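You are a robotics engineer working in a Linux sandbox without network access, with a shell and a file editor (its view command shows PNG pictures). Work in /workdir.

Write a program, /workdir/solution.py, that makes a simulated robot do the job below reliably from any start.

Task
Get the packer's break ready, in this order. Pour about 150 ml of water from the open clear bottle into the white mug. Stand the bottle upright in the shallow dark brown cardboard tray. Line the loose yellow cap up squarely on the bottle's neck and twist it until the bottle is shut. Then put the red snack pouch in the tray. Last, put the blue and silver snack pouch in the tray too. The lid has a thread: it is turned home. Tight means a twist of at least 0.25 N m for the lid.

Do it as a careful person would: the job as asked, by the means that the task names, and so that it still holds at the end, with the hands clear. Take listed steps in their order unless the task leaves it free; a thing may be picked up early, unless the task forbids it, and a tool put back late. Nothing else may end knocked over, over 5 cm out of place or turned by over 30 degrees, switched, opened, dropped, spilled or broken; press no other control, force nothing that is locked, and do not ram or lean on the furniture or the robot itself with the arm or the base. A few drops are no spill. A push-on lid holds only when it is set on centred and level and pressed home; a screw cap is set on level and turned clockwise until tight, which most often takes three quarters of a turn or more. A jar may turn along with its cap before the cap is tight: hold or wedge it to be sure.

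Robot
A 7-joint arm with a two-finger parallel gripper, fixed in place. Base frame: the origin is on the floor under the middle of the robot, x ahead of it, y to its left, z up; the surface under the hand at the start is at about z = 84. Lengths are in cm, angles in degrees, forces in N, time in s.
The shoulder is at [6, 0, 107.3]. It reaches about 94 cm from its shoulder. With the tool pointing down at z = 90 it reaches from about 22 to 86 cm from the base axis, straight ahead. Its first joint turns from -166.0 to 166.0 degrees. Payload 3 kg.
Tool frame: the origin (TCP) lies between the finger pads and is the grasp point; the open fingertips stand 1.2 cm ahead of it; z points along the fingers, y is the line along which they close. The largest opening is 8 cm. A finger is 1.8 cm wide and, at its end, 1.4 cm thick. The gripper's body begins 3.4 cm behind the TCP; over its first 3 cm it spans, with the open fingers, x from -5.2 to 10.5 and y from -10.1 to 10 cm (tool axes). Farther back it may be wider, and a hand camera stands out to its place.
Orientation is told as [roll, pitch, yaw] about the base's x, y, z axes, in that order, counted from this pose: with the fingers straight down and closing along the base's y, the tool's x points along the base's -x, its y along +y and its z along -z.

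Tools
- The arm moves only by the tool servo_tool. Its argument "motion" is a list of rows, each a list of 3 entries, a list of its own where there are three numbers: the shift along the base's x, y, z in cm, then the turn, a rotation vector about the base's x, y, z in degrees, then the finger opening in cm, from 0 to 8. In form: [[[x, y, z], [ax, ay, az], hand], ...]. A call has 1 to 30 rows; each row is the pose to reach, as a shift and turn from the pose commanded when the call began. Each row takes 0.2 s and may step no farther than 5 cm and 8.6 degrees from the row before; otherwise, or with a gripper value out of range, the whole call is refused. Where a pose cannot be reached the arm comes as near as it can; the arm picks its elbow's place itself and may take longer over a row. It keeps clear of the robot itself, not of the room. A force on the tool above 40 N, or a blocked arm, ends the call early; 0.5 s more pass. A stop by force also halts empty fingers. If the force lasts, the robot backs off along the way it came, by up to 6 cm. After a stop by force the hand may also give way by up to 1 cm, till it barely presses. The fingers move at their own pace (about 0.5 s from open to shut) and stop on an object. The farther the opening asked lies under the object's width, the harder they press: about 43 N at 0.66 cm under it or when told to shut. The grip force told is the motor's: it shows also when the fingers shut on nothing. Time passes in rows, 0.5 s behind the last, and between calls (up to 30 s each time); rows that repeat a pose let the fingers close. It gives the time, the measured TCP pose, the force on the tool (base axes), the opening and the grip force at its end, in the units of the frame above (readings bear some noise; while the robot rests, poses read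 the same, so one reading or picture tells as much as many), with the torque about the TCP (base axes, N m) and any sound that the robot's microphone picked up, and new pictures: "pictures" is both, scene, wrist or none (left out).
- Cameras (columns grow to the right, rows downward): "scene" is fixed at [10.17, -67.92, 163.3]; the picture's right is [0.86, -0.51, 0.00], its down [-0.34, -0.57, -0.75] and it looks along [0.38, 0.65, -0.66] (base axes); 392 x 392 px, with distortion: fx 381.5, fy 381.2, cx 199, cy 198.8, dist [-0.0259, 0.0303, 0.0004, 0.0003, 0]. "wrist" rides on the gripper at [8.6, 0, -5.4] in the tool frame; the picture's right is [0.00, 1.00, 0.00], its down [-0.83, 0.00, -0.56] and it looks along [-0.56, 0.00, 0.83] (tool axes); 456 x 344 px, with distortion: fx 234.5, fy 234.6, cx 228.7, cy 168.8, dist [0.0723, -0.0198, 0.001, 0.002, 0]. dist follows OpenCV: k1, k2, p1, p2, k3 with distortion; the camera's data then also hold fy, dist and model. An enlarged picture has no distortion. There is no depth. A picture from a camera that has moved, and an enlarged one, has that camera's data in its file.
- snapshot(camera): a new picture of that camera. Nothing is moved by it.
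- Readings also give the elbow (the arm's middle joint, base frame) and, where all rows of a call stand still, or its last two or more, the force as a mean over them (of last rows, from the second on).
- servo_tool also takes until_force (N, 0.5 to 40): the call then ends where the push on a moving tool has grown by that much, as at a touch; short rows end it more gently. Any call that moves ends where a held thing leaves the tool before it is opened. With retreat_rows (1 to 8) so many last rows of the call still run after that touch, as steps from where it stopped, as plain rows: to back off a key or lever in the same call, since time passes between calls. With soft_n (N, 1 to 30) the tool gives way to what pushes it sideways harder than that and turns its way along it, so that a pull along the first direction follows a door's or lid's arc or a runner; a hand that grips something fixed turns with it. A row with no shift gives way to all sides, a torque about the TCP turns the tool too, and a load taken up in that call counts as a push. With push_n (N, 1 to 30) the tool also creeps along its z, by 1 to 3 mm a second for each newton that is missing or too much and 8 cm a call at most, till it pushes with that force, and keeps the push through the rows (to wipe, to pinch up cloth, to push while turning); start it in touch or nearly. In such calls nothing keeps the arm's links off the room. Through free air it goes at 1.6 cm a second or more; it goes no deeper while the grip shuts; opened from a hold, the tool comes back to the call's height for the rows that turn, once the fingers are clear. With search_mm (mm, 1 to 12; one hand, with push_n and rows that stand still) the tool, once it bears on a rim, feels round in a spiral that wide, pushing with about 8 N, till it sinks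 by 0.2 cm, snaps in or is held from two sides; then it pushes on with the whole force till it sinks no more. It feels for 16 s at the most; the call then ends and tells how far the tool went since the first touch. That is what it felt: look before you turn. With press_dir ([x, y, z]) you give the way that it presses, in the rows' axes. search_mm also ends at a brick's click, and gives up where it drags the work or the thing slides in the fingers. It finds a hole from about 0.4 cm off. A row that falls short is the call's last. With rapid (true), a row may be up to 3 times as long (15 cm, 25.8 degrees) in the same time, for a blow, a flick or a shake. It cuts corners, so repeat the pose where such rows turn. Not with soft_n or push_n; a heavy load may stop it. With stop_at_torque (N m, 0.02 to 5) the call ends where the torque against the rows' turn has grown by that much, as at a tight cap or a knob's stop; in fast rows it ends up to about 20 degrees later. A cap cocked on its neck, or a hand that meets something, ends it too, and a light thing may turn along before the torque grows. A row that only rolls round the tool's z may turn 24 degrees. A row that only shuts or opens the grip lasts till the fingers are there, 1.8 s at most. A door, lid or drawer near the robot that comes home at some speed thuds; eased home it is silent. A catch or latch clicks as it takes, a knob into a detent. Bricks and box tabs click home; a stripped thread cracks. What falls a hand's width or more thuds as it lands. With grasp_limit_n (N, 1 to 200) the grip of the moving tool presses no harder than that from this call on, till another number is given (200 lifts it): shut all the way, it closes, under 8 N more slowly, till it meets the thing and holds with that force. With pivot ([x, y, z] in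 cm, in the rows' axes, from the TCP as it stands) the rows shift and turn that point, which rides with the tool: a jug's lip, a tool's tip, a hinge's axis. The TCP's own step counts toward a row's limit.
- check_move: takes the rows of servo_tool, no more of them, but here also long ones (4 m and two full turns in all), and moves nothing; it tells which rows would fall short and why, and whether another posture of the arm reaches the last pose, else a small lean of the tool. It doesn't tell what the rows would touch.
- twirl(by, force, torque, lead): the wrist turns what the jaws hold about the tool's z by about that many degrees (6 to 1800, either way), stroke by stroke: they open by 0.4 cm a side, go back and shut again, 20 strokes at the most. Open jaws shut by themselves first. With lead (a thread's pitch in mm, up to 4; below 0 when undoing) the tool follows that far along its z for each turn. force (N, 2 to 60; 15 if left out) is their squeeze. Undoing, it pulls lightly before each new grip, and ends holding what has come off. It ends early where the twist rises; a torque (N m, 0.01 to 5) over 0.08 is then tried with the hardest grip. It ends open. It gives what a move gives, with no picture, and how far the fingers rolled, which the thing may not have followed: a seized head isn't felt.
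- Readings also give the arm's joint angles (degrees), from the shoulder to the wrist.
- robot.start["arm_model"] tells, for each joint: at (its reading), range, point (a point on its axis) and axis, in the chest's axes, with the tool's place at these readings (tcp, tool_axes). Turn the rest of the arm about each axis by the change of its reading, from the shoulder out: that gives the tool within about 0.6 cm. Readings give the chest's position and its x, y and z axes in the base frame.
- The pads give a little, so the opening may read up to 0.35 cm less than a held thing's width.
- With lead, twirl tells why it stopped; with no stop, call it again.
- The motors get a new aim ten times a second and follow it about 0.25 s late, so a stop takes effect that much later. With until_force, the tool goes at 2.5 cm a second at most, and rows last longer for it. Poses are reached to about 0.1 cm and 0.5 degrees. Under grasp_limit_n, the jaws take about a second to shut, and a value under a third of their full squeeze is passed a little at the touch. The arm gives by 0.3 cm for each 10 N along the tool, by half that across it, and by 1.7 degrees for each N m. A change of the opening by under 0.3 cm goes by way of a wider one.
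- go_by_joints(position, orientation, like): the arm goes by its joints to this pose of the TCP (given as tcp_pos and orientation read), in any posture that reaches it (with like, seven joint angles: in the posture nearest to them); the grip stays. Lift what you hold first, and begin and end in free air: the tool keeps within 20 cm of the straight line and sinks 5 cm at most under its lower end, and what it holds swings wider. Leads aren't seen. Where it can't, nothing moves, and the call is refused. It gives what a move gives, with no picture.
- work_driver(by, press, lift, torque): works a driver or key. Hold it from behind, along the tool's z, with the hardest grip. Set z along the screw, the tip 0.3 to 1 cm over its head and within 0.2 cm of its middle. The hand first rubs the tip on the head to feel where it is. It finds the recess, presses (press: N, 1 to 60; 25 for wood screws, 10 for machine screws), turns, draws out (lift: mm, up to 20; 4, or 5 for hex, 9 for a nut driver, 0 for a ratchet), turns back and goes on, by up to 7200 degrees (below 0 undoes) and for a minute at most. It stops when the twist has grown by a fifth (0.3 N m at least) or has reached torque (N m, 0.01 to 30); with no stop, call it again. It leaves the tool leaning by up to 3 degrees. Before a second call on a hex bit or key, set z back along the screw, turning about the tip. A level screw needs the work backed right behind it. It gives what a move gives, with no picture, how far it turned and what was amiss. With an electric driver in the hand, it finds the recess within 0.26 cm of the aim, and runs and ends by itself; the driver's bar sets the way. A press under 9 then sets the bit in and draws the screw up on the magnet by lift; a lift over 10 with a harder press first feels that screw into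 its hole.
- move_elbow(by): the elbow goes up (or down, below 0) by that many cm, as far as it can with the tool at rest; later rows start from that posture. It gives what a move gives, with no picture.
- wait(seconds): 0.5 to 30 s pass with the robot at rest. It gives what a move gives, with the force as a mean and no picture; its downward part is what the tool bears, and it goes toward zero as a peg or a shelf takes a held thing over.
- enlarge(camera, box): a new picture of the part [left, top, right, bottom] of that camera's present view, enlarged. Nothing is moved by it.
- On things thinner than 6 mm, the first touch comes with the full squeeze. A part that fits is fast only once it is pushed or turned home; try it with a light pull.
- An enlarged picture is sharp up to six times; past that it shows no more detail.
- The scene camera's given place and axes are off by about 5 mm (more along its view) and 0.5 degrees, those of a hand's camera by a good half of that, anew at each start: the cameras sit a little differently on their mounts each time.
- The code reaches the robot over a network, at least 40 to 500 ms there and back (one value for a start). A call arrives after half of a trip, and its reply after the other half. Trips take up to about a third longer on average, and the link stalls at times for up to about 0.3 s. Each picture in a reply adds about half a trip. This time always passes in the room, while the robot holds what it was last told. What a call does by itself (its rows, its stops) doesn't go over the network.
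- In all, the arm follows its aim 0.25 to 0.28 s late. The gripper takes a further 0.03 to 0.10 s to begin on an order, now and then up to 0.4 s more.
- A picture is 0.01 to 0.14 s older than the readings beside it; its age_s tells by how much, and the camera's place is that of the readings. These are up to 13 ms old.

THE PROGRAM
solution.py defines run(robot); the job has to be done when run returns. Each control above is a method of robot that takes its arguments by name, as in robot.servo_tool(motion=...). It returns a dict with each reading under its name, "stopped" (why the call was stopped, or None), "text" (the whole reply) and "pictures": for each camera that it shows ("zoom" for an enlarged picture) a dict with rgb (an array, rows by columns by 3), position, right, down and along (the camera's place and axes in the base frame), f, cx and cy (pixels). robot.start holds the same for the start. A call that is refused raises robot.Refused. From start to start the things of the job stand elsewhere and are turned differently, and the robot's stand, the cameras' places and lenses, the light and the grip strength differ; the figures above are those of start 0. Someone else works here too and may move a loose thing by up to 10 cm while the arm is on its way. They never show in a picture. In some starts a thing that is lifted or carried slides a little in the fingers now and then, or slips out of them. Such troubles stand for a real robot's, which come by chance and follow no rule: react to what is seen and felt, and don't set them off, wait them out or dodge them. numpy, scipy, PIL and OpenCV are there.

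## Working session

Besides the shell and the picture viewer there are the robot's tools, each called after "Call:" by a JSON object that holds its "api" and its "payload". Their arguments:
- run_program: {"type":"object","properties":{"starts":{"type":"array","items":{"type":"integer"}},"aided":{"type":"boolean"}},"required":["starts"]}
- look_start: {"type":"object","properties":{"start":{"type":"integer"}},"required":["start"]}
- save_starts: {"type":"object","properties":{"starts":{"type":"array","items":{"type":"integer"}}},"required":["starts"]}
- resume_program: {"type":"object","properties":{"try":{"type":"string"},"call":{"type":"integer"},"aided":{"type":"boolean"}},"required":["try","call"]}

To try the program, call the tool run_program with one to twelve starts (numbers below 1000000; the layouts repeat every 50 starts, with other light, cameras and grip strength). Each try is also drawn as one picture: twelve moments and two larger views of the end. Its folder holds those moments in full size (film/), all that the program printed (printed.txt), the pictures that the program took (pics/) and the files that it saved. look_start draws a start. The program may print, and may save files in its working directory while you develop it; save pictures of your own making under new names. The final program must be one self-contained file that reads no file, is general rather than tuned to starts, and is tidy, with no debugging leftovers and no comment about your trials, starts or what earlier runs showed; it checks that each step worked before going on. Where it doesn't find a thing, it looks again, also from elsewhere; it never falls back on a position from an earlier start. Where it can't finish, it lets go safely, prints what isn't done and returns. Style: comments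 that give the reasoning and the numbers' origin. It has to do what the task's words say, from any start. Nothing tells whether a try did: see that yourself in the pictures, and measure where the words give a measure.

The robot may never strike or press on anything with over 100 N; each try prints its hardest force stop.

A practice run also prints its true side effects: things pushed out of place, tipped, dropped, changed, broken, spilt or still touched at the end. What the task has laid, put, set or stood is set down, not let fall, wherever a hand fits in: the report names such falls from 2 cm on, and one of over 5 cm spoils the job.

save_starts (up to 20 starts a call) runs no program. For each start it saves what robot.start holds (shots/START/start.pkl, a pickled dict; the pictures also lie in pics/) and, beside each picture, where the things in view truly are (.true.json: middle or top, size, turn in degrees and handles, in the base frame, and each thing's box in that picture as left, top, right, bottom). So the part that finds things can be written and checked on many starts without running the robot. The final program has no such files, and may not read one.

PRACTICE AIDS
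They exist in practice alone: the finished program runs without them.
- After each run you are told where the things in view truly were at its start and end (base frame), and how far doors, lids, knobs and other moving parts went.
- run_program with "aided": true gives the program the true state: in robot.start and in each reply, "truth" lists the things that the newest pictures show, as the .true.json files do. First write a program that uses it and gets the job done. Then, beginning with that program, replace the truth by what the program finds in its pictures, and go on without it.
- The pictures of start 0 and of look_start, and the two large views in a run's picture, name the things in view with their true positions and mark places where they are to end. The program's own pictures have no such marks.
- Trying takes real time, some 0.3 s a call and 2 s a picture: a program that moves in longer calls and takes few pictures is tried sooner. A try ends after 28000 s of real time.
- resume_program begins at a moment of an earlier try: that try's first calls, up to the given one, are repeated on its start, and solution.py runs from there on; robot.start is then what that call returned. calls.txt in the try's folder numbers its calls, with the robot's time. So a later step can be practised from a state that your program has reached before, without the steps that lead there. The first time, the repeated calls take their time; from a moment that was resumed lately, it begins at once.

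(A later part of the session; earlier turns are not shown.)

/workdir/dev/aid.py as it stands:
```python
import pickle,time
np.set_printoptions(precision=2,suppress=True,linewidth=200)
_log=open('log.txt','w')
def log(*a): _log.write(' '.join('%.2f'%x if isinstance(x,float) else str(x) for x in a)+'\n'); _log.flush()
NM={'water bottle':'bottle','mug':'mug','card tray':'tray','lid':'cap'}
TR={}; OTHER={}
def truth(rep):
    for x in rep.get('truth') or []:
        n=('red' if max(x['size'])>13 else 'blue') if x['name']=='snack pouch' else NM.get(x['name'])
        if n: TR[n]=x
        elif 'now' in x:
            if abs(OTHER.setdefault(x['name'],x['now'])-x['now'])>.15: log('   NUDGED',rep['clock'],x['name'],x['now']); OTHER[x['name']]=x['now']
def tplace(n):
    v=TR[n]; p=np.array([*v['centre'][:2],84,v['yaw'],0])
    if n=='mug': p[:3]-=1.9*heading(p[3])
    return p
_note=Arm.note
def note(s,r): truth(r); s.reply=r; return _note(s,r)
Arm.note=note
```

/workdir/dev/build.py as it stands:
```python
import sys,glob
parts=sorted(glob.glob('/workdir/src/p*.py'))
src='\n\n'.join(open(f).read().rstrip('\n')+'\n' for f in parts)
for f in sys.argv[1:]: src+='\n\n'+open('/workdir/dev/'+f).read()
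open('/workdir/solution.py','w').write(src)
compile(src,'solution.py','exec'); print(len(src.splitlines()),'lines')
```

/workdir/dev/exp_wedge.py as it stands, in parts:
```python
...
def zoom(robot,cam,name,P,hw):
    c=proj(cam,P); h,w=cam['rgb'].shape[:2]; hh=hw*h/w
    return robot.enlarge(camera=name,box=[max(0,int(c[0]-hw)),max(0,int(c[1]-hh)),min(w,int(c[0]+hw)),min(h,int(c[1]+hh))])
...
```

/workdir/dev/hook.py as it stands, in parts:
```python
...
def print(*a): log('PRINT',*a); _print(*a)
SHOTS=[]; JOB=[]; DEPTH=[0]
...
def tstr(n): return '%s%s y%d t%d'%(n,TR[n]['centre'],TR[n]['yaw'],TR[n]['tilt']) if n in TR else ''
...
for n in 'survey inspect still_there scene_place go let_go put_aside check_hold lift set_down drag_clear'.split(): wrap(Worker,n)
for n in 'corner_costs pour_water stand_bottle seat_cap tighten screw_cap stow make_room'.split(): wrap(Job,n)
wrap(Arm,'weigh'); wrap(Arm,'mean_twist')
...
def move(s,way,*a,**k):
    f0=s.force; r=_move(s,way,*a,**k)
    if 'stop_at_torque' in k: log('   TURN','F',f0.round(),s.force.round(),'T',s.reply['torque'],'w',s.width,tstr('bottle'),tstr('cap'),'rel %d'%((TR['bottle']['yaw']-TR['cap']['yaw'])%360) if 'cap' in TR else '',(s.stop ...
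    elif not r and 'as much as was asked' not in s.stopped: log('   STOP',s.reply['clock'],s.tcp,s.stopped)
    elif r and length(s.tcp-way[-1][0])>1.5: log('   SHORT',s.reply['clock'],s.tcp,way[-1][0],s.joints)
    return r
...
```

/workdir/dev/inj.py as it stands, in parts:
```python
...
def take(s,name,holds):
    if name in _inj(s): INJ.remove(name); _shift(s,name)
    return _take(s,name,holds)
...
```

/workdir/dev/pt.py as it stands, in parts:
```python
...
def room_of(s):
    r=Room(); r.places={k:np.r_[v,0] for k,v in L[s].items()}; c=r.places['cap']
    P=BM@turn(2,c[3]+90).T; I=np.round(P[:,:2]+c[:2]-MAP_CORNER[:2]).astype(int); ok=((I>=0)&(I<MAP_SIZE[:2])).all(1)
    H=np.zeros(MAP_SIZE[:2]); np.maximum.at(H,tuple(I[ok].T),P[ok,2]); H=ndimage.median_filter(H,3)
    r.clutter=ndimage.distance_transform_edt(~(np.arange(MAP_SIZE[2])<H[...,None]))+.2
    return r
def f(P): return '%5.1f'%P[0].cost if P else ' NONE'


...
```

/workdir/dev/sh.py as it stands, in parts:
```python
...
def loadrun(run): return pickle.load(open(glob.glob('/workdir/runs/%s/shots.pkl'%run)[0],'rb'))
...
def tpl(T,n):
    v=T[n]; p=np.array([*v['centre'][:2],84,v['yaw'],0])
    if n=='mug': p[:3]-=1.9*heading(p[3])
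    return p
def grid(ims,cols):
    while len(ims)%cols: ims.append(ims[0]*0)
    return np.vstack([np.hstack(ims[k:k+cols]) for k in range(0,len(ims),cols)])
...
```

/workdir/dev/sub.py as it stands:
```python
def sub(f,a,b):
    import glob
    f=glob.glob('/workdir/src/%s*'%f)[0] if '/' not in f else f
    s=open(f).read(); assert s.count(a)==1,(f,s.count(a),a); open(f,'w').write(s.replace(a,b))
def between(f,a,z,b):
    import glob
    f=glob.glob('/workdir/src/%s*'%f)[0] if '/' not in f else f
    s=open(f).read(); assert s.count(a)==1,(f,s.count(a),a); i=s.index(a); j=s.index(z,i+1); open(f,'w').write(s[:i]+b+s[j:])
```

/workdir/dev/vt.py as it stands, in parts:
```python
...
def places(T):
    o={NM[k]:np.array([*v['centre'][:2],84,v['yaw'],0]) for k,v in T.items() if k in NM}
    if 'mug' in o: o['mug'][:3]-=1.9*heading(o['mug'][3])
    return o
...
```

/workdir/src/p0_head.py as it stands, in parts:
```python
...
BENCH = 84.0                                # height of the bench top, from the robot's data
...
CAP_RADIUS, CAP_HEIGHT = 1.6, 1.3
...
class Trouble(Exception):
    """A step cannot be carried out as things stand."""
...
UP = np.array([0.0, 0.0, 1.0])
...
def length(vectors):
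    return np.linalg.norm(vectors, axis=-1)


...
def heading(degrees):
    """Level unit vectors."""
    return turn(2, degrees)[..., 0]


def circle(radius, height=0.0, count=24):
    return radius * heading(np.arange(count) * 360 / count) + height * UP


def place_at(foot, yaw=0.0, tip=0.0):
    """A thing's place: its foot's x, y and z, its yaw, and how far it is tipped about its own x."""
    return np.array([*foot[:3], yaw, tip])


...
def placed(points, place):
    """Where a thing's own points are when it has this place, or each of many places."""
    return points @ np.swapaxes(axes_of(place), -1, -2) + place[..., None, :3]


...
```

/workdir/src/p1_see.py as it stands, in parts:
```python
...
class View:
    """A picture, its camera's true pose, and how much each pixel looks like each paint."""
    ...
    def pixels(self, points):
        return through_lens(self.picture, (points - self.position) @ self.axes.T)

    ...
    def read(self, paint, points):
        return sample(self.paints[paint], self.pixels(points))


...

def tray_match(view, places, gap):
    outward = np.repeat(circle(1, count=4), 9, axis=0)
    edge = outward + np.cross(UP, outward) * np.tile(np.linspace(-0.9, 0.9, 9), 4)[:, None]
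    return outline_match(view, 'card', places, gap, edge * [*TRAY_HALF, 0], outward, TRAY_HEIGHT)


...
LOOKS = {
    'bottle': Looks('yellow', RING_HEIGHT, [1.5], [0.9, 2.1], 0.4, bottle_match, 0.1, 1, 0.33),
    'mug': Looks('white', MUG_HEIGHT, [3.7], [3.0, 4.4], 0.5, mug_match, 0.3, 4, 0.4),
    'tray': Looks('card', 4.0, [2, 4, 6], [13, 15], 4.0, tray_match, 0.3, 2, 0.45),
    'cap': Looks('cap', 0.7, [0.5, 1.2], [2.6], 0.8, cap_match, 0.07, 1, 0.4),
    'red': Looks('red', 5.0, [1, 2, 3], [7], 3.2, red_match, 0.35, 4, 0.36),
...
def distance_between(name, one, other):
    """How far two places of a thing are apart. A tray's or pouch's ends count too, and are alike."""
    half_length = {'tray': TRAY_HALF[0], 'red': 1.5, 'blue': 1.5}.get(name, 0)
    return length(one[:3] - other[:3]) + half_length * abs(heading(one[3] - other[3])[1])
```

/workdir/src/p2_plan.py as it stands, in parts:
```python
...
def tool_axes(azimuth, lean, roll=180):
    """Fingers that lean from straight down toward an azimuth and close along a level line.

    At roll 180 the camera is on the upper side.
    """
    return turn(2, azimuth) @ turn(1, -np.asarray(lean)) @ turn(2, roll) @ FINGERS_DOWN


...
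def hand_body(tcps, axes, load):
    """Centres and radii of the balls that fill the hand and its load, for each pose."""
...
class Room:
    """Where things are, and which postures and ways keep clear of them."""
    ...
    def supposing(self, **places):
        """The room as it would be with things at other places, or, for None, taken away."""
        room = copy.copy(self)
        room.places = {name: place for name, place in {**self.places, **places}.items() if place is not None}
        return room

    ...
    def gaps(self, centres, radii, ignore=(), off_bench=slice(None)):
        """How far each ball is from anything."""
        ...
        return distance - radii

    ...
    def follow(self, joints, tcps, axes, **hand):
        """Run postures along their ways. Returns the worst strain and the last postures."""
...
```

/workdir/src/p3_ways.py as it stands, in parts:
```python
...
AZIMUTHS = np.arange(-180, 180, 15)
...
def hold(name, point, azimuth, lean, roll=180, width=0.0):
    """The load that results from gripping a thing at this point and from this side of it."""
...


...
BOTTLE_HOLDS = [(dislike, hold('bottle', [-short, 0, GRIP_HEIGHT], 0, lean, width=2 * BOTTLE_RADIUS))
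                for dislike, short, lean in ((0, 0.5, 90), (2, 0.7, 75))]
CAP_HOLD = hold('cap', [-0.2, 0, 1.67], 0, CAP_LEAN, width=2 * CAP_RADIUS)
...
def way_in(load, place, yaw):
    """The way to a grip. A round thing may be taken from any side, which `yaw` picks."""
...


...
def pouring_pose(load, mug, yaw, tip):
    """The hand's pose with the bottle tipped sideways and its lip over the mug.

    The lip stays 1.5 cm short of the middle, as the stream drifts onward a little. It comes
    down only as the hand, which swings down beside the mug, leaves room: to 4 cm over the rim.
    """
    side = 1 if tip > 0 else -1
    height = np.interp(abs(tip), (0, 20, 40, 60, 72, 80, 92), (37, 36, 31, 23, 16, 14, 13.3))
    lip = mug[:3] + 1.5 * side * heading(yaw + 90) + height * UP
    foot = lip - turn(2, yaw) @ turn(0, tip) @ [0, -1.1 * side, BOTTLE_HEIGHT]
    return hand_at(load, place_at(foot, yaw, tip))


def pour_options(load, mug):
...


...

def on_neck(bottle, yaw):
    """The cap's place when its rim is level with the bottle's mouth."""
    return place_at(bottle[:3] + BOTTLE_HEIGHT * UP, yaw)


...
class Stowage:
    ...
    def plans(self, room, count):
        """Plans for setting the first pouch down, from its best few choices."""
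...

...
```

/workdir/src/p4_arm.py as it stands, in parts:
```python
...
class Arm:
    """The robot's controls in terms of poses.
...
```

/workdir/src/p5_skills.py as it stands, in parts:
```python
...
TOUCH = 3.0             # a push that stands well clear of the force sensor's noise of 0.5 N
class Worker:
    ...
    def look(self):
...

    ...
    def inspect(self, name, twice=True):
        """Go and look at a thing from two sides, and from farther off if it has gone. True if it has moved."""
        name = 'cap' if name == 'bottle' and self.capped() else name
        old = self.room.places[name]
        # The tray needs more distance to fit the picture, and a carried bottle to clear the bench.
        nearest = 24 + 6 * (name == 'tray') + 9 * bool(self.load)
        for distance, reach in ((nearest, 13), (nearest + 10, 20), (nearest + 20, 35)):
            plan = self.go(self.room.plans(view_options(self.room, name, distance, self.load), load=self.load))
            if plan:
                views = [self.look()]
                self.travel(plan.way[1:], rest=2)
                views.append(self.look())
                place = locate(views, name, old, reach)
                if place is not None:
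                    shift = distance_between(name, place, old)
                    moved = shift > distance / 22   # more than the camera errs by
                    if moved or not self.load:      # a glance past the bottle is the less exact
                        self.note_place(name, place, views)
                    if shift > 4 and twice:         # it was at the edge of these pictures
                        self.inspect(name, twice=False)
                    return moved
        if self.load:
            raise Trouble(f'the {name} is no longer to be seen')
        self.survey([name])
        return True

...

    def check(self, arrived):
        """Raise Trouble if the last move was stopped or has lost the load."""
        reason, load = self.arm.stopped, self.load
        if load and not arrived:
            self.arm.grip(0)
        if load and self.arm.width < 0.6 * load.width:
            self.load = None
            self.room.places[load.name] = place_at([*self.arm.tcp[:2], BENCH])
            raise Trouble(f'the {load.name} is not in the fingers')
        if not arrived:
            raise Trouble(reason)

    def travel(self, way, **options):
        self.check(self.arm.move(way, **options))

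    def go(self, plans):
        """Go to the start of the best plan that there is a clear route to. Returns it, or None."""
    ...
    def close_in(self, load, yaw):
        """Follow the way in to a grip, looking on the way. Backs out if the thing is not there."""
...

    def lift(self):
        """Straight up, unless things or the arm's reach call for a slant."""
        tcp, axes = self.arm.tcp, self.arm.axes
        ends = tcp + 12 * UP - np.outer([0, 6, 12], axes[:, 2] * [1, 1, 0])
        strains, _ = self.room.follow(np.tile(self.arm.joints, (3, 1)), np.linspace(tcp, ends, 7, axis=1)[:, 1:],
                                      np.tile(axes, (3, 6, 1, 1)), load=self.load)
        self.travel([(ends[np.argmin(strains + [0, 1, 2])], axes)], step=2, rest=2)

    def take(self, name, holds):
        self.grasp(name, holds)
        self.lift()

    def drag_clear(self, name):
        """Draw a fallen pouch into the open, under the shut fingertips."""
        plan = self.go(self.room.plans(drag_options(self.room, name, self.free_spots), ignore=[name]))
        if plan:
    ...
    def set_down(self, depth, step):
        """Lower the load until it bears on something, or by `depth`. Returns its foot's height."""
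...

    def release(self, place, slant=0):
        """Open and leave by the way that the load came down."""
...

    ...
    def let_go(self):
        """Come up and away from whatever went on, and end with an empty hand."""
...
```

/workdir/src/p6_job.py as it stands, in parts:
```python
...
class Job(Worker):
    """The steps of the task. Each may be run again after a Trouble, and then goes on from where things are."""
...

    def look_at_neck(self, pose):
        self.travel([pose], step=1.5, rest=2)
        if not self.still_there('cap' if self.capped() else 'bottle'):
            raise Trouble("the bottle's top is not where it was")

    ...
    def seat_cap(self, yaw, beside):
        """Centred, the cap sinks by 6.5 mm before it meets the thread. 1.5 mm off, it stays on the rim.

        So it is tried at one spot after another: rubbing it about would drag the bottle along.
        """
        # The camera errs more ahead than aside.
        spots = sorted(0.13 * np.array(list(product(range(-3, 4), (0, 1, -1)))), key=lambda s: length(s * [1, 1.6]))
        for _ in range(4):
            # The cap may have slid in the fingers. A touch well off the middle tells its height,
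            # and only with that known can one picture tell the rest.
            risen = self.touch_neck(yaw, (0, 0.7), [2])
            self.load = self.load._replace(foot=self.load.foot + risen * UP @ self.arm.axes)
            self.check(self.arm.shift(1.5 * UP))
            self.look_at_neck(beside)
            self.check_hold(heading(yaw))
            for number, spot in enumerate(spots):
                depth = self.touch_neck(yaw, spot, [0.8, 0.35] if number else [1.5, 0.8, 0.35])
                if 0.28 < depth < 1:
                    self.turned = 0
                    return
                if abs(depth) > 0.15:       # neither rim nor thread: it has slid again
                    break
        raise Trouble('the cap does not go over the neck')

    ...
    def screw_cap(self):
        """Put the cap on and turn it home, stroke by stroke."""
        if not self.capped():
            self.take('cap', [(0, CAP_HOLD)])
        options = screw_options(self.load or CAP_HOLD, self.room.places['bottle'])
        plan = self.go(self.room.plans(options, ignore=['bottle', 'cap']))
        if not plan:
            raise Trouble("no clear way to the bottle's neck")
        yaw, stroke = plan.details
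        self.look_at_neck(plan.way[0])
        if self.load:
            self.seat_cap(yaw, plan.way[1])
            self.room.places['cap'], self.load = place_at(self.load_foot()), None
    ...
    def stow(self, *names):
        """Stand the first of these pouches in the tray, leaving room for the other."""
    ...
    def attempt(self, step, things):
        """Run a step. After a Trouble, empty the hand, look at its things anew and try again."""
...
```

```bash
cd /workdir/dev; python3 - <<'E'
from sub import *
sub('p1','def tray_match','''def open_side_up(views, cap):
    """A cap's top only gets darker toward its edge. Its inside is a third darker than the rim, or more."""
    spokes = placed(np.linspace(circle(0.3, CAP_HEIGHT), circle(CAP_RADIUS, CAP_HEIGHT), 14), cap)
    shade = np.hstack([view.read('shade', spokes) for view in views])
    return np.nanmean((shade - np.minimum.accumulate(shade)).max(0)) > 0.14


def tray_match''')
sub('p3','def on_neck','''def flip_strokes(cap, yaw):
    """Two strokes turn a cap over, by way of its edge: each as far as the bench lets the hand lean.

    A stroke comes down to the grip, lifts, swings round the cap's middle, and comes down too far.
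    """
    flat, on_edge, strokes = CAP_HEIGHT / 2, CAP_RADIUS, []
    for before, after, point, first, last in ((flat, on_edge, [0.5, 0, 1], -29, 53),
                                              (on_edge, flat, [0.9, 0, 0.25], -31, 49)):
        middle = hold('cap', point, 0, first).foot
        steps = zip((before + 0.5, before, 2.8, 2.8, 2.8, after - 0.4),
                    tool_axes(yaw, [first, first, first, 10, last, last]))
        strokes.append([(cap[:3] + height * UP - axes @ middle, axes) for height, axes in steps])
    return strokes


def flip_options(cap):
    return [(0, way_in(CAP_HOLD, cap, yaw) + flip_strokes(cap, yaw)[0][::-1], yaw) for yaw in AZIMUTHS]


def on_neck''')
sub('p6','    def look_at_neck','''    def turn_cap_over(self):
        """Between the strokes the fingers open by only 3 mm a side, so that the cap cannot roll away."""
        plan = self.go(self.room.plans(flip_options(self.room.places['cap']), ignore=['cap']))
        if not (plan and self.close_in(CAP_HOLD, plan.details)):
            raise Trouble('no clear way to the upturned cap')
        for way in flip_strokes(self.room.places['cap'], plan.details):
            self.arm.move(way[:2], step=0.2, until_force=TOUCH)
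            self.arm.grip(0)
            self.travel(way[2:5], step=0.5)
            self.arm.move(way[5:], step=0.1, until_force=TOUCH)
            self.arm.grip(2 * CAP_RADIUS + 0.6)
        self.let_go()

    def take_cap(self):
        for _ in range(3):
            self.inspect('cap')
            if not open_side_up(self.sightings['cap'], self.room.places['cap']):
                return self.take('cap', [(0, CAP_HOLD)])
            self.turn_cap_over()
        raise Trouble('the cap stays upside down')

    def look_at_neck''')
sub('p6',"""            self.take('cap', [(0, CAP_HOLD)])
        options""","""            self.take_cap()
        options""")
between('p5','    def check(self, arrived)','    def travel','''    def check(self, arrived):
        """Raise Trouble if the last move was stopped, or if the load has slipped out of its hold."""
        reason, load = self.arm.stopped, self.load
        if load and not arrived:
            self.arm.grip(0)
        if load and self.arm.width < 0.8:
            self.load = None
            self.room.places[load.name] = place_at([*self.arm.tcp[:2], BENCH])
            raise Trouble(f'the {load.name} is not in the fingers')
        if load and self.arm.width < 0.6 * load.width:
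            self.load = load._replace(width=self.arm.width)
            raise Trouble(f'the {load.name} is held askew')
        if not arrived:
            raise Trouble(reason)

''')
between('p5','    def lift(self)','    def take(self','''    def lift(self):
        """Straight up, unless things or the arm's reach call for a slant."""
        arm, load = self.arm, self.load
        tcp, axes, width = arm.tcp, arm.axes, arm.width
        ends = tcp + 12 * UP - np.outer([0, 6, 12], axes[:, 2] * [1, 1, 0])
        strains, _ = self.room.follow(np.tile(arm.joints, (3, 1)), np.linspace(tcp, ends, 7, axis=1)[:, 1:],
                                      np.tile(axes, (3, 6, 1, 1)), load=load)
        arrived = arm.move([(ends[np.argmin(strains + [0, 1, 2])], axes)], step=2, rest=2)
        if 0.8 < arm.width < width - 0.6:   # caught again where it is narrower, it would not last the way
            arm.move([(tcp + 8 * UP, axes), (tcp, axes)], step=0.5, until_force=TOUCH)
            self.release(place_at(self.free_spots[-1]))
            raise Trouble(f'the {load.name} has slid in the fingers')
        self.check(arrived)

''')
sub('p5',"""        if plan:
            self.travel(plan.way[1:3], step=2.5)
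        self.set_down(""","""        if plan:
            self.travel(plan.way[1:2], step=2.5)
        self.set_down(""")
sub('/workdir/dev/hook.py',"'corner_costs pour_water","'turn_cap_over corner_costs pour_water")
E
cat > e_res.py <<'E'
def restore(robot,run,i=-1):
    D=pickle.load(open('/workdir/runs/%s/shots.pkl'%run,'rb')); job=Job(robot); r=job.room; JOB.append(job)
    job.grey,job.seat=D['grey'],D['seat']; r.places={k:v.copy() for k,v in D['shots'][i]['places'].items()}
    r.clutter=ndimage.distance_transform_edt(~(np.arange(70)<D['H'][...,None]))+.2; r.mapped=True
    job.sightings={k:[] for k in LOOKS}; job.free_spots=[[*D['shots'][15]['places'][k][:2],84] for k in('bottle','cap')]
    for k,v in D['shots'][i]['T'].items(): TR.setdefault(k,v)
    return job
E
cat > e_flip.py <<'E'
_grip=Arm.grip
def grip(s,o):
    log('   before grip',o,s.tcp,s.force,s.stopped and s.stopped[:30],tstr('cap')); r=_grip(s,o); JOB[0].look(); log('   after grip',s.width,tstr('cap'),len(SHOTS)-1); return r
Arm.grip=grip
def _run(robot):
    job=restore(robot,'031_start135',42); job.take_cap(); job.let_go()
    for k in range(3): job.inspect('cap'); log('open',open_side_up(job.sightings['cap'],job.room.places['cap'])); job.turn_cap_over()
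E
cd ..; python3 dev/build.py aid.py hook.py e_res.py e_flip.py; sed -n 155,160p runs/031_start135/calls.txt
```

```text
1880 lines
155 354.3 s servo_tool
156 358.4 s go_by_joints
157 359.5 s servo_tool
158 359.8 s snapshot
159 361.8 s servo_tool
160 362.1 s snapshot
```

Call:
{"api": "resume_program", "payload": {"try": "031_start135", "call": 155, "aided": true}}

```text
start 135: the program ran to its end; ended at 629 s after 159 calls; force stops 0; side effects: none; picture: runs/032_start135/film.png
truly, at the start (base frame, cm): water bottle middle [18.0, 36.8, 94.6], turned -29.0 degrees; mug middle [26.4, 45.4, 88.7], turned 54.0 degrees; card tray inside top [59.4, 61.7, 84.4], turned 54.0 degrees; snack pouch middle [38.9, 73.5, 91.1], turned 9.0 degrees; card tray middle [59.4, 61.7, 86.7], turned 54.0 degrees; snack pouch middle [37.3, 22.0, 89.5], turned -65.0 degrees; small carton left flap middle [52.2, 32.0, 99.0], turned to 108.0 degrees (shut 0.0, open 110.0); small carton front flap middle [53.9, 20.6, 99.5], turned to 104.0 degrees (shut 0.0, open 110.0); lid middle [1.4, 50.9, 84.6], turned -45.0 degrees; small carton back flap middle [63.4, 30.2, 99.5], turned to 102.0 degrees (shut 0.0, open 110.0)
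truly, at the end (base frame, cm): water bottle middle [60.8, 68.5, 95.0], turned 45.0 degrees; mug middle [26.4, 45.4, 88.7], turned 54.0 degrees; card tray inside top [59.4, 61.7, 84.4], turned 54.0 degrees; snack pouch middle [38.9, 73.5, 91.1], turned 9.0 degrees; card tray middle [59.4, 61.7, 86.7], turned 54.0 degrees; snack pouch middle [37.3, 22.0, 89.5], turned -65.0 degrees; lid middle [6.2, 52.1, 84.6], turned 79.0 degrees
truly, parts that move: small carton left flap turns from 0 (shut) to 110 (open) degrees: 108 at the start, 108 to 108 on the way, 108 at the end; small carton front flap turns from 0 (shut) to 110 (open) degrees: 104 at the start, 104 to 104 on the way, 104 at the end; small carton back flap turns from 0 (shut) to 110 (open) degrees: 102 at the start, 102 to 102 on the way, 102 at the end; small carton right flap turns from 0 (shut) to 110 (open) degrees: 98 at the start, 98 to 98 on the way, 98 at the end; ochre carton right flap turns from 0 (shut) to 150 (open) degrees: 217.2 at the start, 217.2 to 217.2 on the way, 217.2 at the end; huge carton right flap turns from 0 (shut) to 150 (open) degrees: 241 at the start, 241 to 241 on the way, 241 at the end; wide carton right flap turns from 0 (shut) to 150 (open) degrees: 226.2 at the start, 226.2 to 226.2 on the way, 226.2 at the end; large carton right flap turns from 0 (shut) to 150 (open) degrees: 214.3 at the start, 214.3 to 214.3 on the way, 214.3 at the end
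```

```bash
cd /workdir; grep -v -E " go\(|still_there" runs/032_start135/log.txt | cut -c1-190
```

```text
<cap 0.58 #1>  360 inspect(cap) -> False [ 3.23 51.6  84.    0.    0.  ] ERR -0.27 -0.20 0 tilt180 
   before grip 0 [ 3.8  52.2  85.58] [-0.2 -0.1 -0.3] None cap[3.5, 51.8, 84.6] y-97 t180
   after grip 3.02 cap[3.4, 52.0, 84.7] y-99 t178 5
   before grip 3.80 [ 2.56 51.33 86.23] [0.5 0.6 0.6] stopped in row 15: the force o cap[3.3, 51.7, 85.6] y-69 t98
   after grip 3.83 cap[3.1, 51.4, 85.6] y-63 t90 6
   before grip 0 [ 4.11 52.29 85.9 ] [-0.1  0.2  0.6] None cap[3.1, 51.4, 85.6] y-63 t90
   after grip 3.07 cap[3.0, 51.6, 85.7] y-62 t90 7
   before grip 3.80 [ 3.27 51.78 86.25] [-1.1 -0.8  1.2] stopped in row 17: the force o cap[3.3, 51.8, 84.9] y-9 t10
   after grip 3.75 cap[3.5, 52.0, 84.6] y-8 t0 8
   before grip 8 [ 3.27 51.78 86.25] [-0.12 -0.07  0.19] None cap[3.5, 52.0, 84.6] y-8 t0
   after grip 8.00 cap[3.5, 52.0, 84.6] y-8 t0 9
  409  let_go() -> None  
  409 turn_cap_over() -> None  
<cap 0.59 #11>  419 inspect(cap) -> False [ 3.35 51.86 84.    0.    0.  ] ERR -0.15 -0.14 0 
   before grip 8 [15.52 57.29 96.2 ] [ 0.69  0.11 -0.1 ] None cap[3.5, 52.0, 84.6] y-8 t0
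   after grip 8.00 cap[3.5, 52.0, 84.6] y-8 t0 12
   before grip 0 [ 3.82 52.17 85.62] [-0.6 -0.1 -1.3] None cap[3.5, 52.0, 84.6] y-8 t0
   after grip 3.04 cap[3.7, 51.9, 84.7] y-8 t0 16
  441 lift() -> None w3.04 sq40 foot[ 3.65 51.93 95.95] cap[3.6, 51.9, 96.6] y-8 t0 
  453   set_down(14.04) -> 83.98 w3.05 sq40 foot[ 3.67 52.03 83.98] cap[3.7, 52.0, 84.7] y7 t0 
   before grip 8 [ 3.67 52.27 85.6 ] [ 0.5 -0.3  0.6] stopped in row 27: the force o cap[3.7, 52.0, 84.7] y7 t0
   after grip 7.98 cap[3.7, 52.0, 84.6] y7 t0 17
  458  put_aside(f) -> None  
  458 let_go() -> None  
<cap 0.58 #19>  463 inspect(cap) -> False [ 3.54 51.97 84.    0.    0.  ] ERR -0.16 -0.03 0 
open False
   before grip 0 [ 4.14 52.03 85.66] [-0.4  0.1 -0.1] None cap[3.7, 52.0, 84.6] y7 t0
   after grip 3.01 cap[3.7, 51.9, 84.7] y7 t0 23
   before grip 3.80 [ 2.63 51.58 86.22] [-0.3  0.3  0.2] stopped in row 15: the force o cap[3.5, 51.8, 85.6] y-28 t82
   after grip 3.85 cap[3.5, 51.7, 85.6] y-75 t90 24
   before grip 0 [ 4.55 52.16 85.88] [-0.4 -1.1 -0.1] None cap[3.4, 52.0, 85.6] y-79 t90
   after grip 3.01 cap[3.4, 51.8, 85.6] y142 t90 25
   before grip 3.80 [ 3.38 51.8  86.17] [-0.7  0.3  1.3] stopped in row 18: the force o cap[3.4, 51.8, 84.9] y-166 t170
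   after grip 3.79 cap[3.4, 51.8, 84.6] y-166 t180 26
   before grip 8 [ 3.45 51.82 86.18] [-0.12  0.11 -0.07] None cap[3.4, 51.8, 84.6] y-166 t180
   after grip 7.99 cap[3.4, 51.8, 84.6] y-166 t180 27
  513  let_go() -> None  
  513 turn_cap_over() -> None  
<cap 0.61 #29>  521 inspect(cap) -> False [ 3.12 51.67 84.    0.    0.  ] ERR -0.28 -0.13 0 tilt180 
open True
   before grip 0 [ 3.63 52.28 85.7 ] [-0.6 -0.4  0.5] None cap[3.4, 51.8, 84.6] y-166 t180
   after grip 3.03 cap[3.3, 52.1, 84.7] y-166 t179 33
   before grip 3.80 [ 2.33 51.34 86.33] [-0.5 -0.7  1.1] stopped in row 15: the force o cap[3.1, 51.8, 85.6] y136 t97
   after grip 3.81 cap[5.5, 51.9, 84.6] y132 t180 34
   before grip 0 [ 3.21 51.83 86.45] [0.5 0.3 0.1] stopped in row 8: the force on cap[5.5, 51.9, 84.6] y132 t180
   after grip 0.00 cap[5.5, 51.9, 84.6] y132 t180 35
   before grip 3.80 [ 3.02 51.8  86.02] [-0.3  0.5  0.5] stopped in row 20: the force o cap[5.9, 52.0, 84.7] y130 t180
   after grip 3.81 cap[5.9, 52.0, 84.7] y130 t180 36
   before grip 8 [ 3.04 51.75 86.01] [0.06 0.04 0.55] None cap[5.9, 52.0, 84.7] y130 t180
   after grip 7.98 cap[5.9, 52.0, 84.7] y130 t180 37
  570  let_go() -> None  
  570 turn_cap_over() -> None  
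<cap 0.57 #39>  580 inspect(cap) -> True [ 5.77 51.76 84.    0.    0.  ] ERR -0.13 -0.24 0 tilt180 
open True
   before grip 0 [ 6.43 52.23 85.75] [ 0.   0.1 -1. ] None cap[5.9, 52.0, 84.7] y130 t180
   after grip 3.05 cap[6.0, 52.1, 84.7] y131 t179 43
   before grip 3.80 [ 4.87 51.64 86.29] [0.4 0.1 1.2] stopped in row 14: the force o cap[5.9, 51.9, 85.6] y108 t98
   after grip 3.84 cap[5.6, 51.9, 85.6] y105 t90 44
   before grip 0 [ 6.79 52.3  85.87] [ 0.2  0.3 -0.5] None cap[5.6, 51.9, 85.6] y105 t90
   after grip 3.06 cap[5.5, 52.0, 85.6] y105 t90 45
   before grip 3.80 [ 5.89 51.99 86.39] [-0.2 -1.1  1.4] stopped in row 17: the force o cap[6.0, 52.0, 84.9] y79 t12
   after grip 3.78 cap[6.2, 52.1, 84.6] y79 t0 46
   before grip 8 [ 5.89 51.99 86.38] [ 0.22 -0.04  0.28] None cap[6.2, 52.1, 84.6] y79 t0
   after grip 7.98 cap[6.2, 52.1, 84.6] y79 t0 47
  629  let_go() -> None  
  629 turn_cap_over() -> None  
```

```bash
cd /workdir; grep -B4 -A6 "SHORT 820" runs/031_start135/log.txt | cut -c1-190; grep -n "mug" runs/031_start135/log.txt | cut -c1-160 | head;  cd dev; python3 - <<'E'
from sub import *
sub('p3',"[0.5, 0, 1], -29, 53","[0.5, 0, 1], -30, 54")
sub('p6',"""            self.arm.grip(0)
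            self.travel(way[2:5], step=0.5)""","""            self.arm.grip(0)
            if self.arm.width < 1.8 * CAP_RADIUS:       # it has fallen back
                break
            self.travel(way[2:5], step=0.5)""")
sub('p6',"""        for _ in range(3):
            self.inspect('cap')""","""        for _ in range(4):
            self.inspect('cap')""")
E
```

```text
  811   set_down(1.85) -> 105.65 w3.01 sq40 foot[ 60.9   68.09 105.65] cap[61.0, 68.3, 106.3] y72 t179 
  815   set_down(1.85) -> 105.63 w3.01 sq40 foot[ 60.72  69.02 105.63] cap[60.8, 69.2, 106.3] y72 t179 
  819   set_down(1.85) -> 105.65 w3.01 sq40 foot[ 61.13  68.94 105.65] cap[61.2, 69.2, 106.3] y72 t179 
PRINT Trouble: the cap does not go over the neck
   SHORT 820.60 [ 60.89  68.6  111.47] [ 61.08  68.71 114.  ] [  36.3   65.8   47.2   27.7  -30.5   62.3 -201.1]
~~   SOUND 830.20 heard thud
~   POSTURE 830.20 [81. 20. 13. 96. -2. 99.  5.] [ 70.  17.  13.  97.  -3. 100.   2.] the held thing left the tool; the commanded pose is now the measured one
~  836  go([104]) -> Plan(0.1 None q[ 55  26  -1  93 -60  33 -97])  
<tra 0.64 #57>  838 inspect(tray) -> False [59.41 61.75 84.   53.7   0.  ] ERR 0.01 0.05 0 
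~~  844  go([262]) -> Plan(0.4 None q[ 79  15  23 117 -49  83 -41])  
<cap 0.00 #59>~  853  go([178]) -> Plan(0.2 None q[ 57  -8   1 132  55  70  62])  
2:~~~~~~~~~~~~~~~<bot 0.44 #14><mug 0.62 #14><tra 0.87 #14><cap 0.84 #14><red 0.61 #14><blu 0.71 #14>   46 survey([6]) -> None seat [-0.09 -0.17 -0.14  0.46]
4:     mug [25.16 44.02 84.   56.92  0.  ] ERR -0.13 0.16 2
9:INJ {'cap', 'mug'}
16:<mug 0.56 #19>  106  inspect(mug) -> False [25.16 44.02 84.   56.92  0.  ] ERR -0.13 0.16 2 
17:<mug 0.66 #19>  106  scene_place(mug) -> [25.3  45.69 84.   64.28  0.  ]  
18:   SHORT-INJECT mug [ 2.69 -2.71  0.   -3.94  0.  ]
20:<mug 0.42 #19>  111  scene_place(mug) -> [25.34 45.6  84.   63.51  0.  ]  
22:<mug 0.67 #21>  119  inspect(mug) -> True [ 25.35  44.12  84.   133.62   0.  ] ERR 0.07 0.26 79 
23:<mug 0.67 #21>  119  scene_place(mug) -> [25.3  45.7  84.   64.62  0.  ]  
25:<mug 0.55 #21>  124  scene_place(mug) -> [25.33 45.68 84.   63.84  0.  ]  
```

View /workdir/runs/031_start217/film.png

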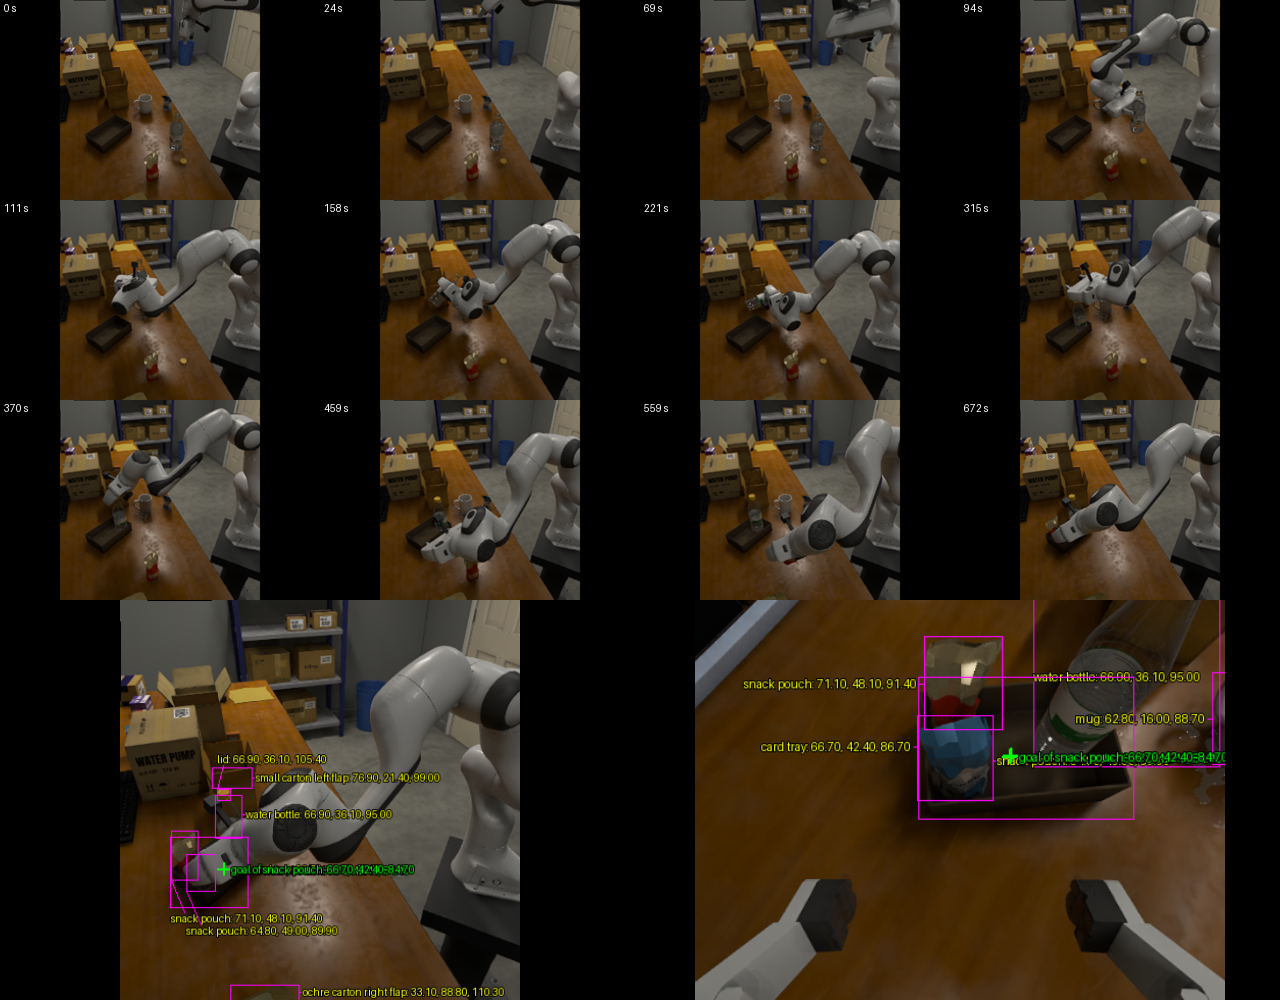

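```bash
cd /workdir/dev; cat > t_sp.py <<'E'
from sh import *
ims=[]
for run in sorted(sum((glob.glob('/workdir/runs/%s_*'%p) for p in sys.argv[1:]),[])):
    D=loadrun(run.split('/')[-1]); best=(0,None)
    for i,s in enumerate(D['shots']):
        if i<24 or 'bottle' not in s['places'] or s['places']['bottle'][2]<84.2: continue
        p=tpl(s['T'],'mug'); v=View(s['pic'],D['grey']); px=v.pixels(placed(circle(9),p)); d=length(v.position-p[:3])
        sc=((px>0)&(px<[456,300])).all(1).mean()**3/d*((v.position[2]-84)/d)
        if sc>best[0]: best=(sc,v,p)
    if not best[0]: continue
    _,v,p=best; g=np.stack(np.meshgrid(np.linspace(-14,14,220),np.linspace(14,-14,220),[0]),-1)[:,:,0]+p[:3]
    im=cv2.remap((v.rgb*150).clip(0,255).astype(np.uint8),v.pixels(g).astype(np.float32),None,cv2.INTER_LINEAR); cv2.putText(im,run[-12:].replace('start',''),(3,14),0,.5,(255,0,255),1); ims.append(im)
cv2.imwrite('t.png',grid(ims,6)[...,::-1])
E
python3 t_sp.py 023 025 031
```

```text
(no output)
```

View /workdir/dev/t.png

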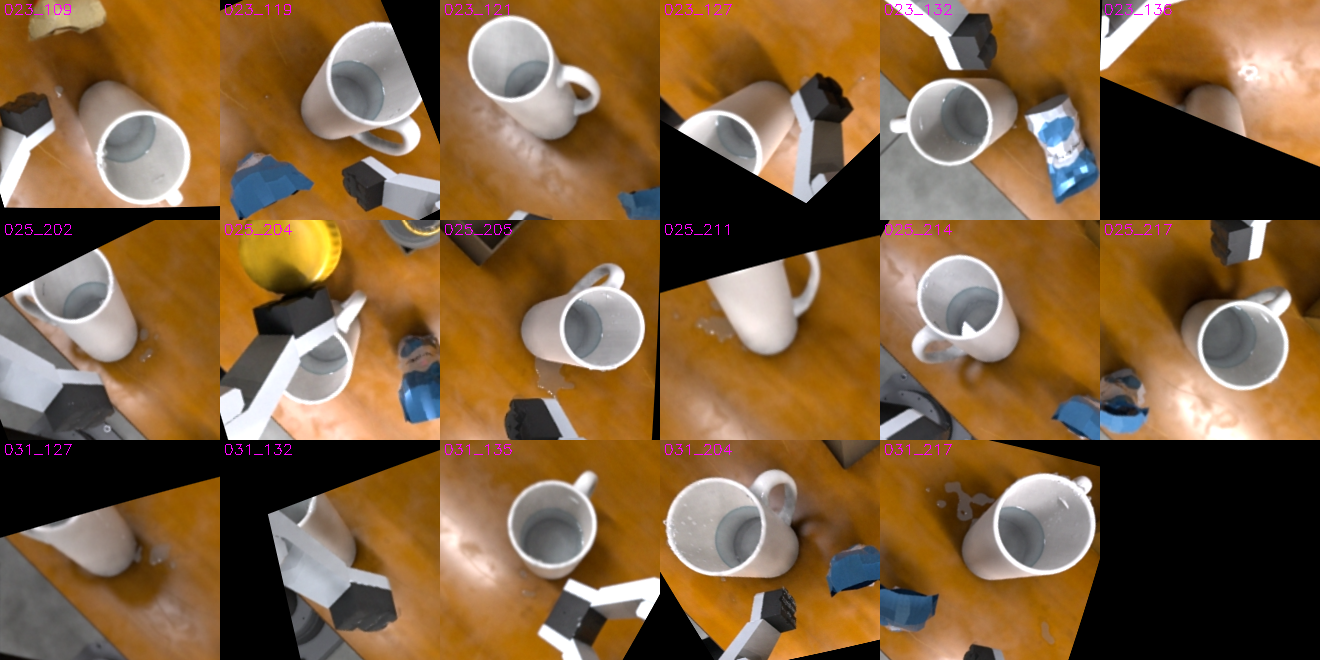

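```bash
cd /workdir; for r in 023_start109 025_start202 025_start205 025_start211 031_start127 031_start204 031_start217 025_start217 023_start121; do python3 - $r <<'E'
import sys,re
t=open('runs/%s/log.txt'%sys.argv[1]).read(); m=re.findall(r'Plan\(\S+ \((-?\d+),(-?1)\)',t)[-1]; yaw,side=map(int,m)
print(sys.argv[1],'bottle toward',(yaw+90*side)%360,'side',side,re.findall(r'weigh\(\d+\) -> ([\d.]+)',t),re.findall(r'inspect\(mug.*(ERR.*)',t)[-1])
E
done; ls runs/006*; ls runs/006*/pics | head -50
```

```text
023_start109 bottle toward 165 side 1 ['4.11', '3.36', '3.24', '2.96', '2.79', '2.73', '2.59'] ERR -0.00 -0.24 -1 
025_start202 bottle toward 345 side 1 ['4.15', '3.41', '3.28', '2.85', '2.73'] ERR -0.09 -0.03 0 
025_start205 bottle toward 270 side -1 ['4.16', '3.44', '3.15', '3.01', '2.86', '2.78', '2.68'] ERR -0.04 0.04 0 
025_start211 bottle toward 180 side -1 ['4.11', '3.46', '3.30', '2.91', '2.78', '2.66', '2.60'] ERR -0.16 -0.07 0 
031_start127 bottle toward 345 side 1 ['4.12', '3.58', '3.48', '2.88', '2.70'] ERR 0.01 0.20 0 
031_start204 bottle toward 210 side -1 ['4.13', '3.47', '3.27', '2.85', '2.82', '2.68', '2.59'] ERR 0.05 0.02 -39 
031_start217 bottle toward 60 side 1 ['4.14', '3.26', '3.18', '2.84', '2.86', '2.72', '2.64'] ERR 0.31 -0.27 -165 
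025_start217 bottle toward 315 side -1 ['4.11', '3.44', '3.24', '2.95', '2.77', '2.64', '2.63'] ERR 0.20 0.05 -2 
023_start121 bottle toward 210 side -1 ['4.23', '3.57', '3.42', '2.99', '2.79'] ERR 0.23 -0.01 0 
calls.txt
film
film.png
pics
printed.txt
solution.py
000_scene.json
000_scene.png
000_wrist.json
000_wrist.png
002_wrist.json
002_wrist.png
003_zoom.json
003_zoom.png
006_scene.json
006_scene.png
006_wrist.json
006_wrist.png
007_wrist.json
007_wrist.png
008_scene.json
008_scene.png
008_wrist.json
008_wrist.png
017_zoom.json
017_zoom.png
025_zoom.json
025_zoom.png
032_zoom.json
032_zoom.png
039_zoom.json
039_zoom.png
046_zoom.json
046_zoom.png
053_zoom.json
053_zoom.png
060_zoom.json
060_zoom.png
067_zoom.json
067_zoom.png
073_zoom.json
073_zoom.png
080_zoom.json
080_zoom.png
086_zoom.json
086_zoom.png
092_zoom.json
092_zoom.png
098_zoom.json
098_zoom.png
```

```bash
cd /workdir/dev; python3 - <<'E'
import cv2,glob,numpy as np
F=sorted(glob.glob('/workdir/runs/006*/pics/*zoom.png'))[1:]
ims=[cv2.resize(cv2.imread(f),(300,300)) for f in F][-10:]
cv2.imwrite('t.png',np.vstack([np.hstack(ims[:5]),np.hstack(ims[5:])]))
E
tail -32 ../runs/006*/solution.py | cut -c1-200
```

```text
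    b = np.array(T['water bottle']['centre']); m = np.array(T['mug']['centre']); y=np.radians(T['mug']['yaw'])
    m[:2] -= 1.9*np.array([np.cos(y),np.sin(y)])
    az=-5; R = tool(az,90,180); d=R[:,2]; H=12.5
    g = np.array([b[0],b[1],84+H])-0.2*d
    p0 = g-9*d+[0,0,20]; q=pick(p0,R); print(q)
    r=a.go(p0,R,q); print(r['text'])
    r=a.move(g-9*d+[0,0,4],R,pictures='wrist'); print(r['joint angles'])
    robot.enlarge(camera='wrist',box=[0,0,456,344])
    r=a.move(g-9*d,R); print(r['joint angles'])
    r=a.move(g,R,step=1.5,pictures='both'); print(r['joint angles'],r['contact_force'])
    r=a.move(g,R,g=0,pictures='wrist'); print(r['text'])
    r=a.move(g+[0,0,12],R,step=2,pictures='both'); print(r['joint angles'])
    r=robot.wait(seconds=30); w0=r['mean force'][2]; print(r['text'], truth(r,T)['water bottle'])
    # roll pour
    az=20; R=tool(az,90,180); ax=R[:,2]; out=np.cross(ax,[0,0,1])
    lip_t = R.T@(np.array([0,0,21.3-H])+0.2*ax+1.1*out)
    def pose(t,h):
        Rt=rv(ax*t)@R; L=np.array([m[0],m[1],93.5+h])-1.5*out
        return L-Rt@lip_t,Rt
    r=a.move(*pose(0,24)); print(r['joint angles'])
    for t,h in ((20,20),(40,10),(50,7.5)):
        r=a.move(*pose(t,h),step=2,astep=4); print(r['joint angles'])
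    cam = robot.start['pictures']['scene']; c=proj(cam,m+[0,0,9]-5*out)
    for t in range(54,92,3):
        r=a.move(*pose(t,np.interp(t,[50,65,85],[7.5,5.5,3.5])),astep=1)
        robot.enlarge(camera='scene',box=[int(c[0]-60),int(c[1]-60),int(c[0]+60),int(c[1]+60)])
        ws=[robot.wait(seconds=s) for s in (3,10,10)]
        print(t,[round((w['mean force'][2]-w0)*102) for w in ws], ws[-1]['torque'], truth(ws[-1],T)['water bottle'], T['mug'], ws[0].get('sound'))
        if (ws[-1]['mean force'][2]-w0)*102>190: break
    for t,h in ((50,7.5),(40,10),(20,20),(0,24)):
        r=a.move(*pose(t,h),step=2,astep=4)
    r=robot.wait(seconds=30); print((r['mean force'][2]-w0)*102)
```

View /workdir/dev/t.png

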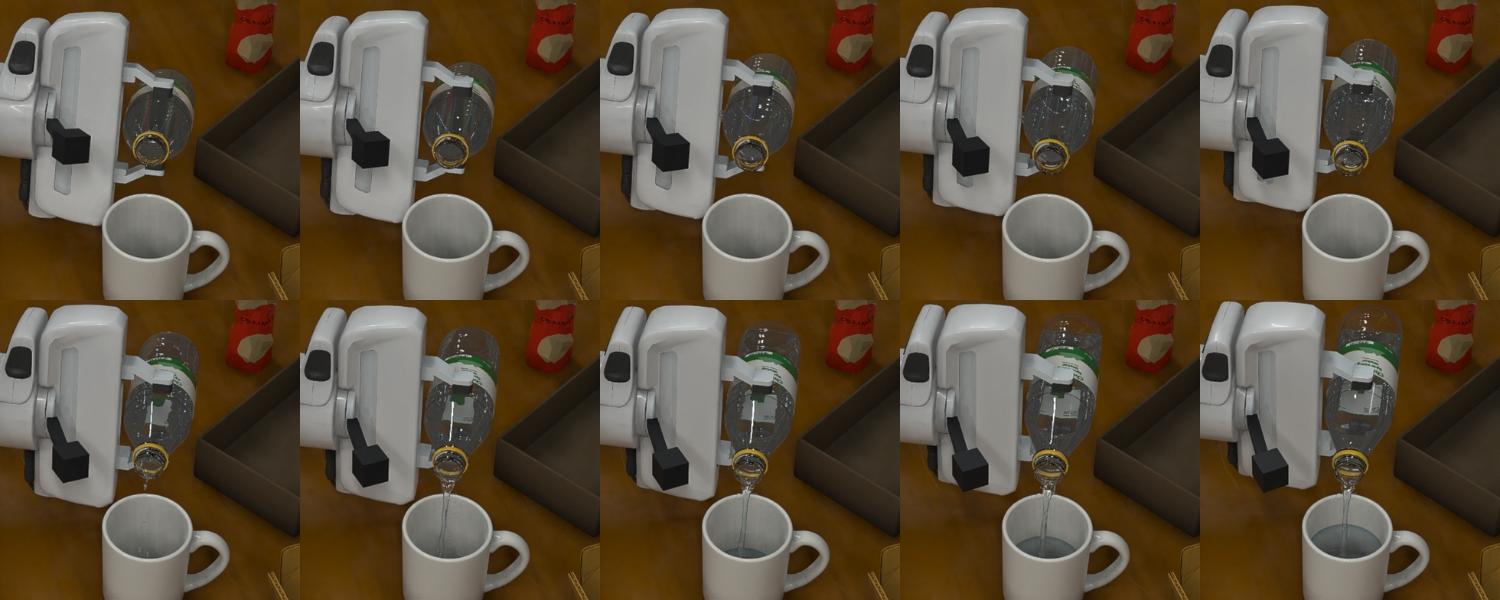

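```bash
cd /workdir/dev; python3 - <<'E'
from sh import *
D=loadrun('029_start204'); last=None
for i,s in enumerate(D['shots']):
    m=s['T'].get('mug')
    if m and (m['centre'],m['yaw'])!=last: last=(m['centre'],m['yaw']); print(i,last)
from sub import *
sub('p3','''    """The hand's pose with the bottle tipped sideways and its lip over the mug.

    The lip stays 1.5 cm short of the middle, as the stream drifts onward a little. It comes
    down only as the hand, which swings down beside the mug, leaves room: to 4 cm over the rim.
    """''','''    """The hand's pose with the bottle tipped sideways and its lip over the middle of the mug.

    A stream drifts onward from there by about as much as a trickle creeps back along the neck. The lip
    comes down only as the hand, which swings down beside the mug, leaves room: to 4 cm over the rim.
    """''')
sub('p3',"""    lip = mug[:3] + 1.5 * side * heading(yaw + 90) + height * UP
    foot = lip - turn""","""    foot = mug[:3] + height * UP - turn""")
E
python3 - <<'E'
exec(open('pt.py').read().split("if __name__")[0])
o=[]
for s in range(40):
    r=room_of(s); r=r.supposing(bottle=None); o.append('%d:%s/%s'%(s,*[f(r.plans(pour_options(h,r.places['mug']),load=h)).strip() for _,h in BOTTLE_HOLDS]))
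print(*o)
r=Room(); h=BOTTLE_HOLDS[0][1]
for yaw in range(0,360,20):
    r.places={'mug':place_at([50,0,84],yaw)}; P=[pouring_pose(h,r.places['mug'],0,t) for t in np.linspace(1,92,60)]
    print(yaw,r.gaps(*hand_body(np.array([p[0] for p in P]),np.array([p[1] for p in P]),h),off_bench=slice(0)).min().round(1),end='; ')
E
```

```text
0 ([44.2, 33.8, 88.7], 52.0)
27 ([42.9, 40.0, 88.7], 54.0)
0:1.1/1.5 1:0.8/1.5 2:0.8/1.5 3:0.8/1.5 4:0.8/1.5 5:2.1/2.7 6:0.8/1.5 7:0.8/1.5 8:0.8/1.5 9:0.8/1.5 10:0.8/1.4 11:0.8/1.5 12:1.4/2.3 13:0.9/1.5 14:0.8/1.5 15:0.9/1.5 16:2.5/2.4 17:1.0/1.8 18:0.8/1.5 19:0.8/1.5 20:1.2/2.2 21:0.8/1.5 22:0.9/1.5 23:0.8/1.5 24:0.8/1.5 25:2.1/2.4 26:0.8/1.5 27:0.8/1.5 28:1.0/1.5 29:0.8/1.5 30:0.9/1.5 31:0.9/1.5 32:0.8/1.5 33:1.5/2.6 34:1.3/1.5 35:0.9/1.5 36:0.8/1.5 37:0.9/1.5 38:0.8/1.5 39:0.9/1.6
0 1.9; 20 1.9; 40 1.9; 60 1.9; 80 0.2; 100 -0.7; 120 -0.5; 140 -1.6; 160 0.3; 180 1.9; 200 1.9; 220 1.9; 240 1.9; 260 1.9; 280 1.9; 300 1.9; 320 1.9; 340 1.9; 
```

```bash
cd /workdir/dev; python3 - <<'E'
from sub import *
sub('p5',"""                    shift = distance_between(name, place, old)
""","""                    if self.load and name == 'mug':     # from so low down it often hides its handle
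                        place[3] = old[3]
                    shift = distance_between(name, place, old)
""")
E
cat > e_lean.py <<'E'
_full=_run
def _run(robot):
    if robot.start['clock']<5: return _full(robot)
    job=restore(robot,'025_start204',66); job.free_spots.append([37.1,65.9,84]); job.room.places['red']=place_at([58,52,84])
    job.attempt(lambda: job.stow('red','blue'),['tray','bottle']) and job.attempt(lambda: job.stow('blue'),['tray','bottle','red'])
E
cd ..; python3 dev/build.py aid.py hook.py e_res.py e_lean.py; grep -E " 64[0-9]\.[0-9] s" runs/025_start204/calls.txt
```

```text
1881 lines
281 640.5 s go_by_joints
282 641.4 s servo_tool
283 643.5 s servo_tool
284 644.7 s servo_tool
285 646.7 s go_by_joints
286 647.9 s servo_tool
287 648.1 s snapshot
```

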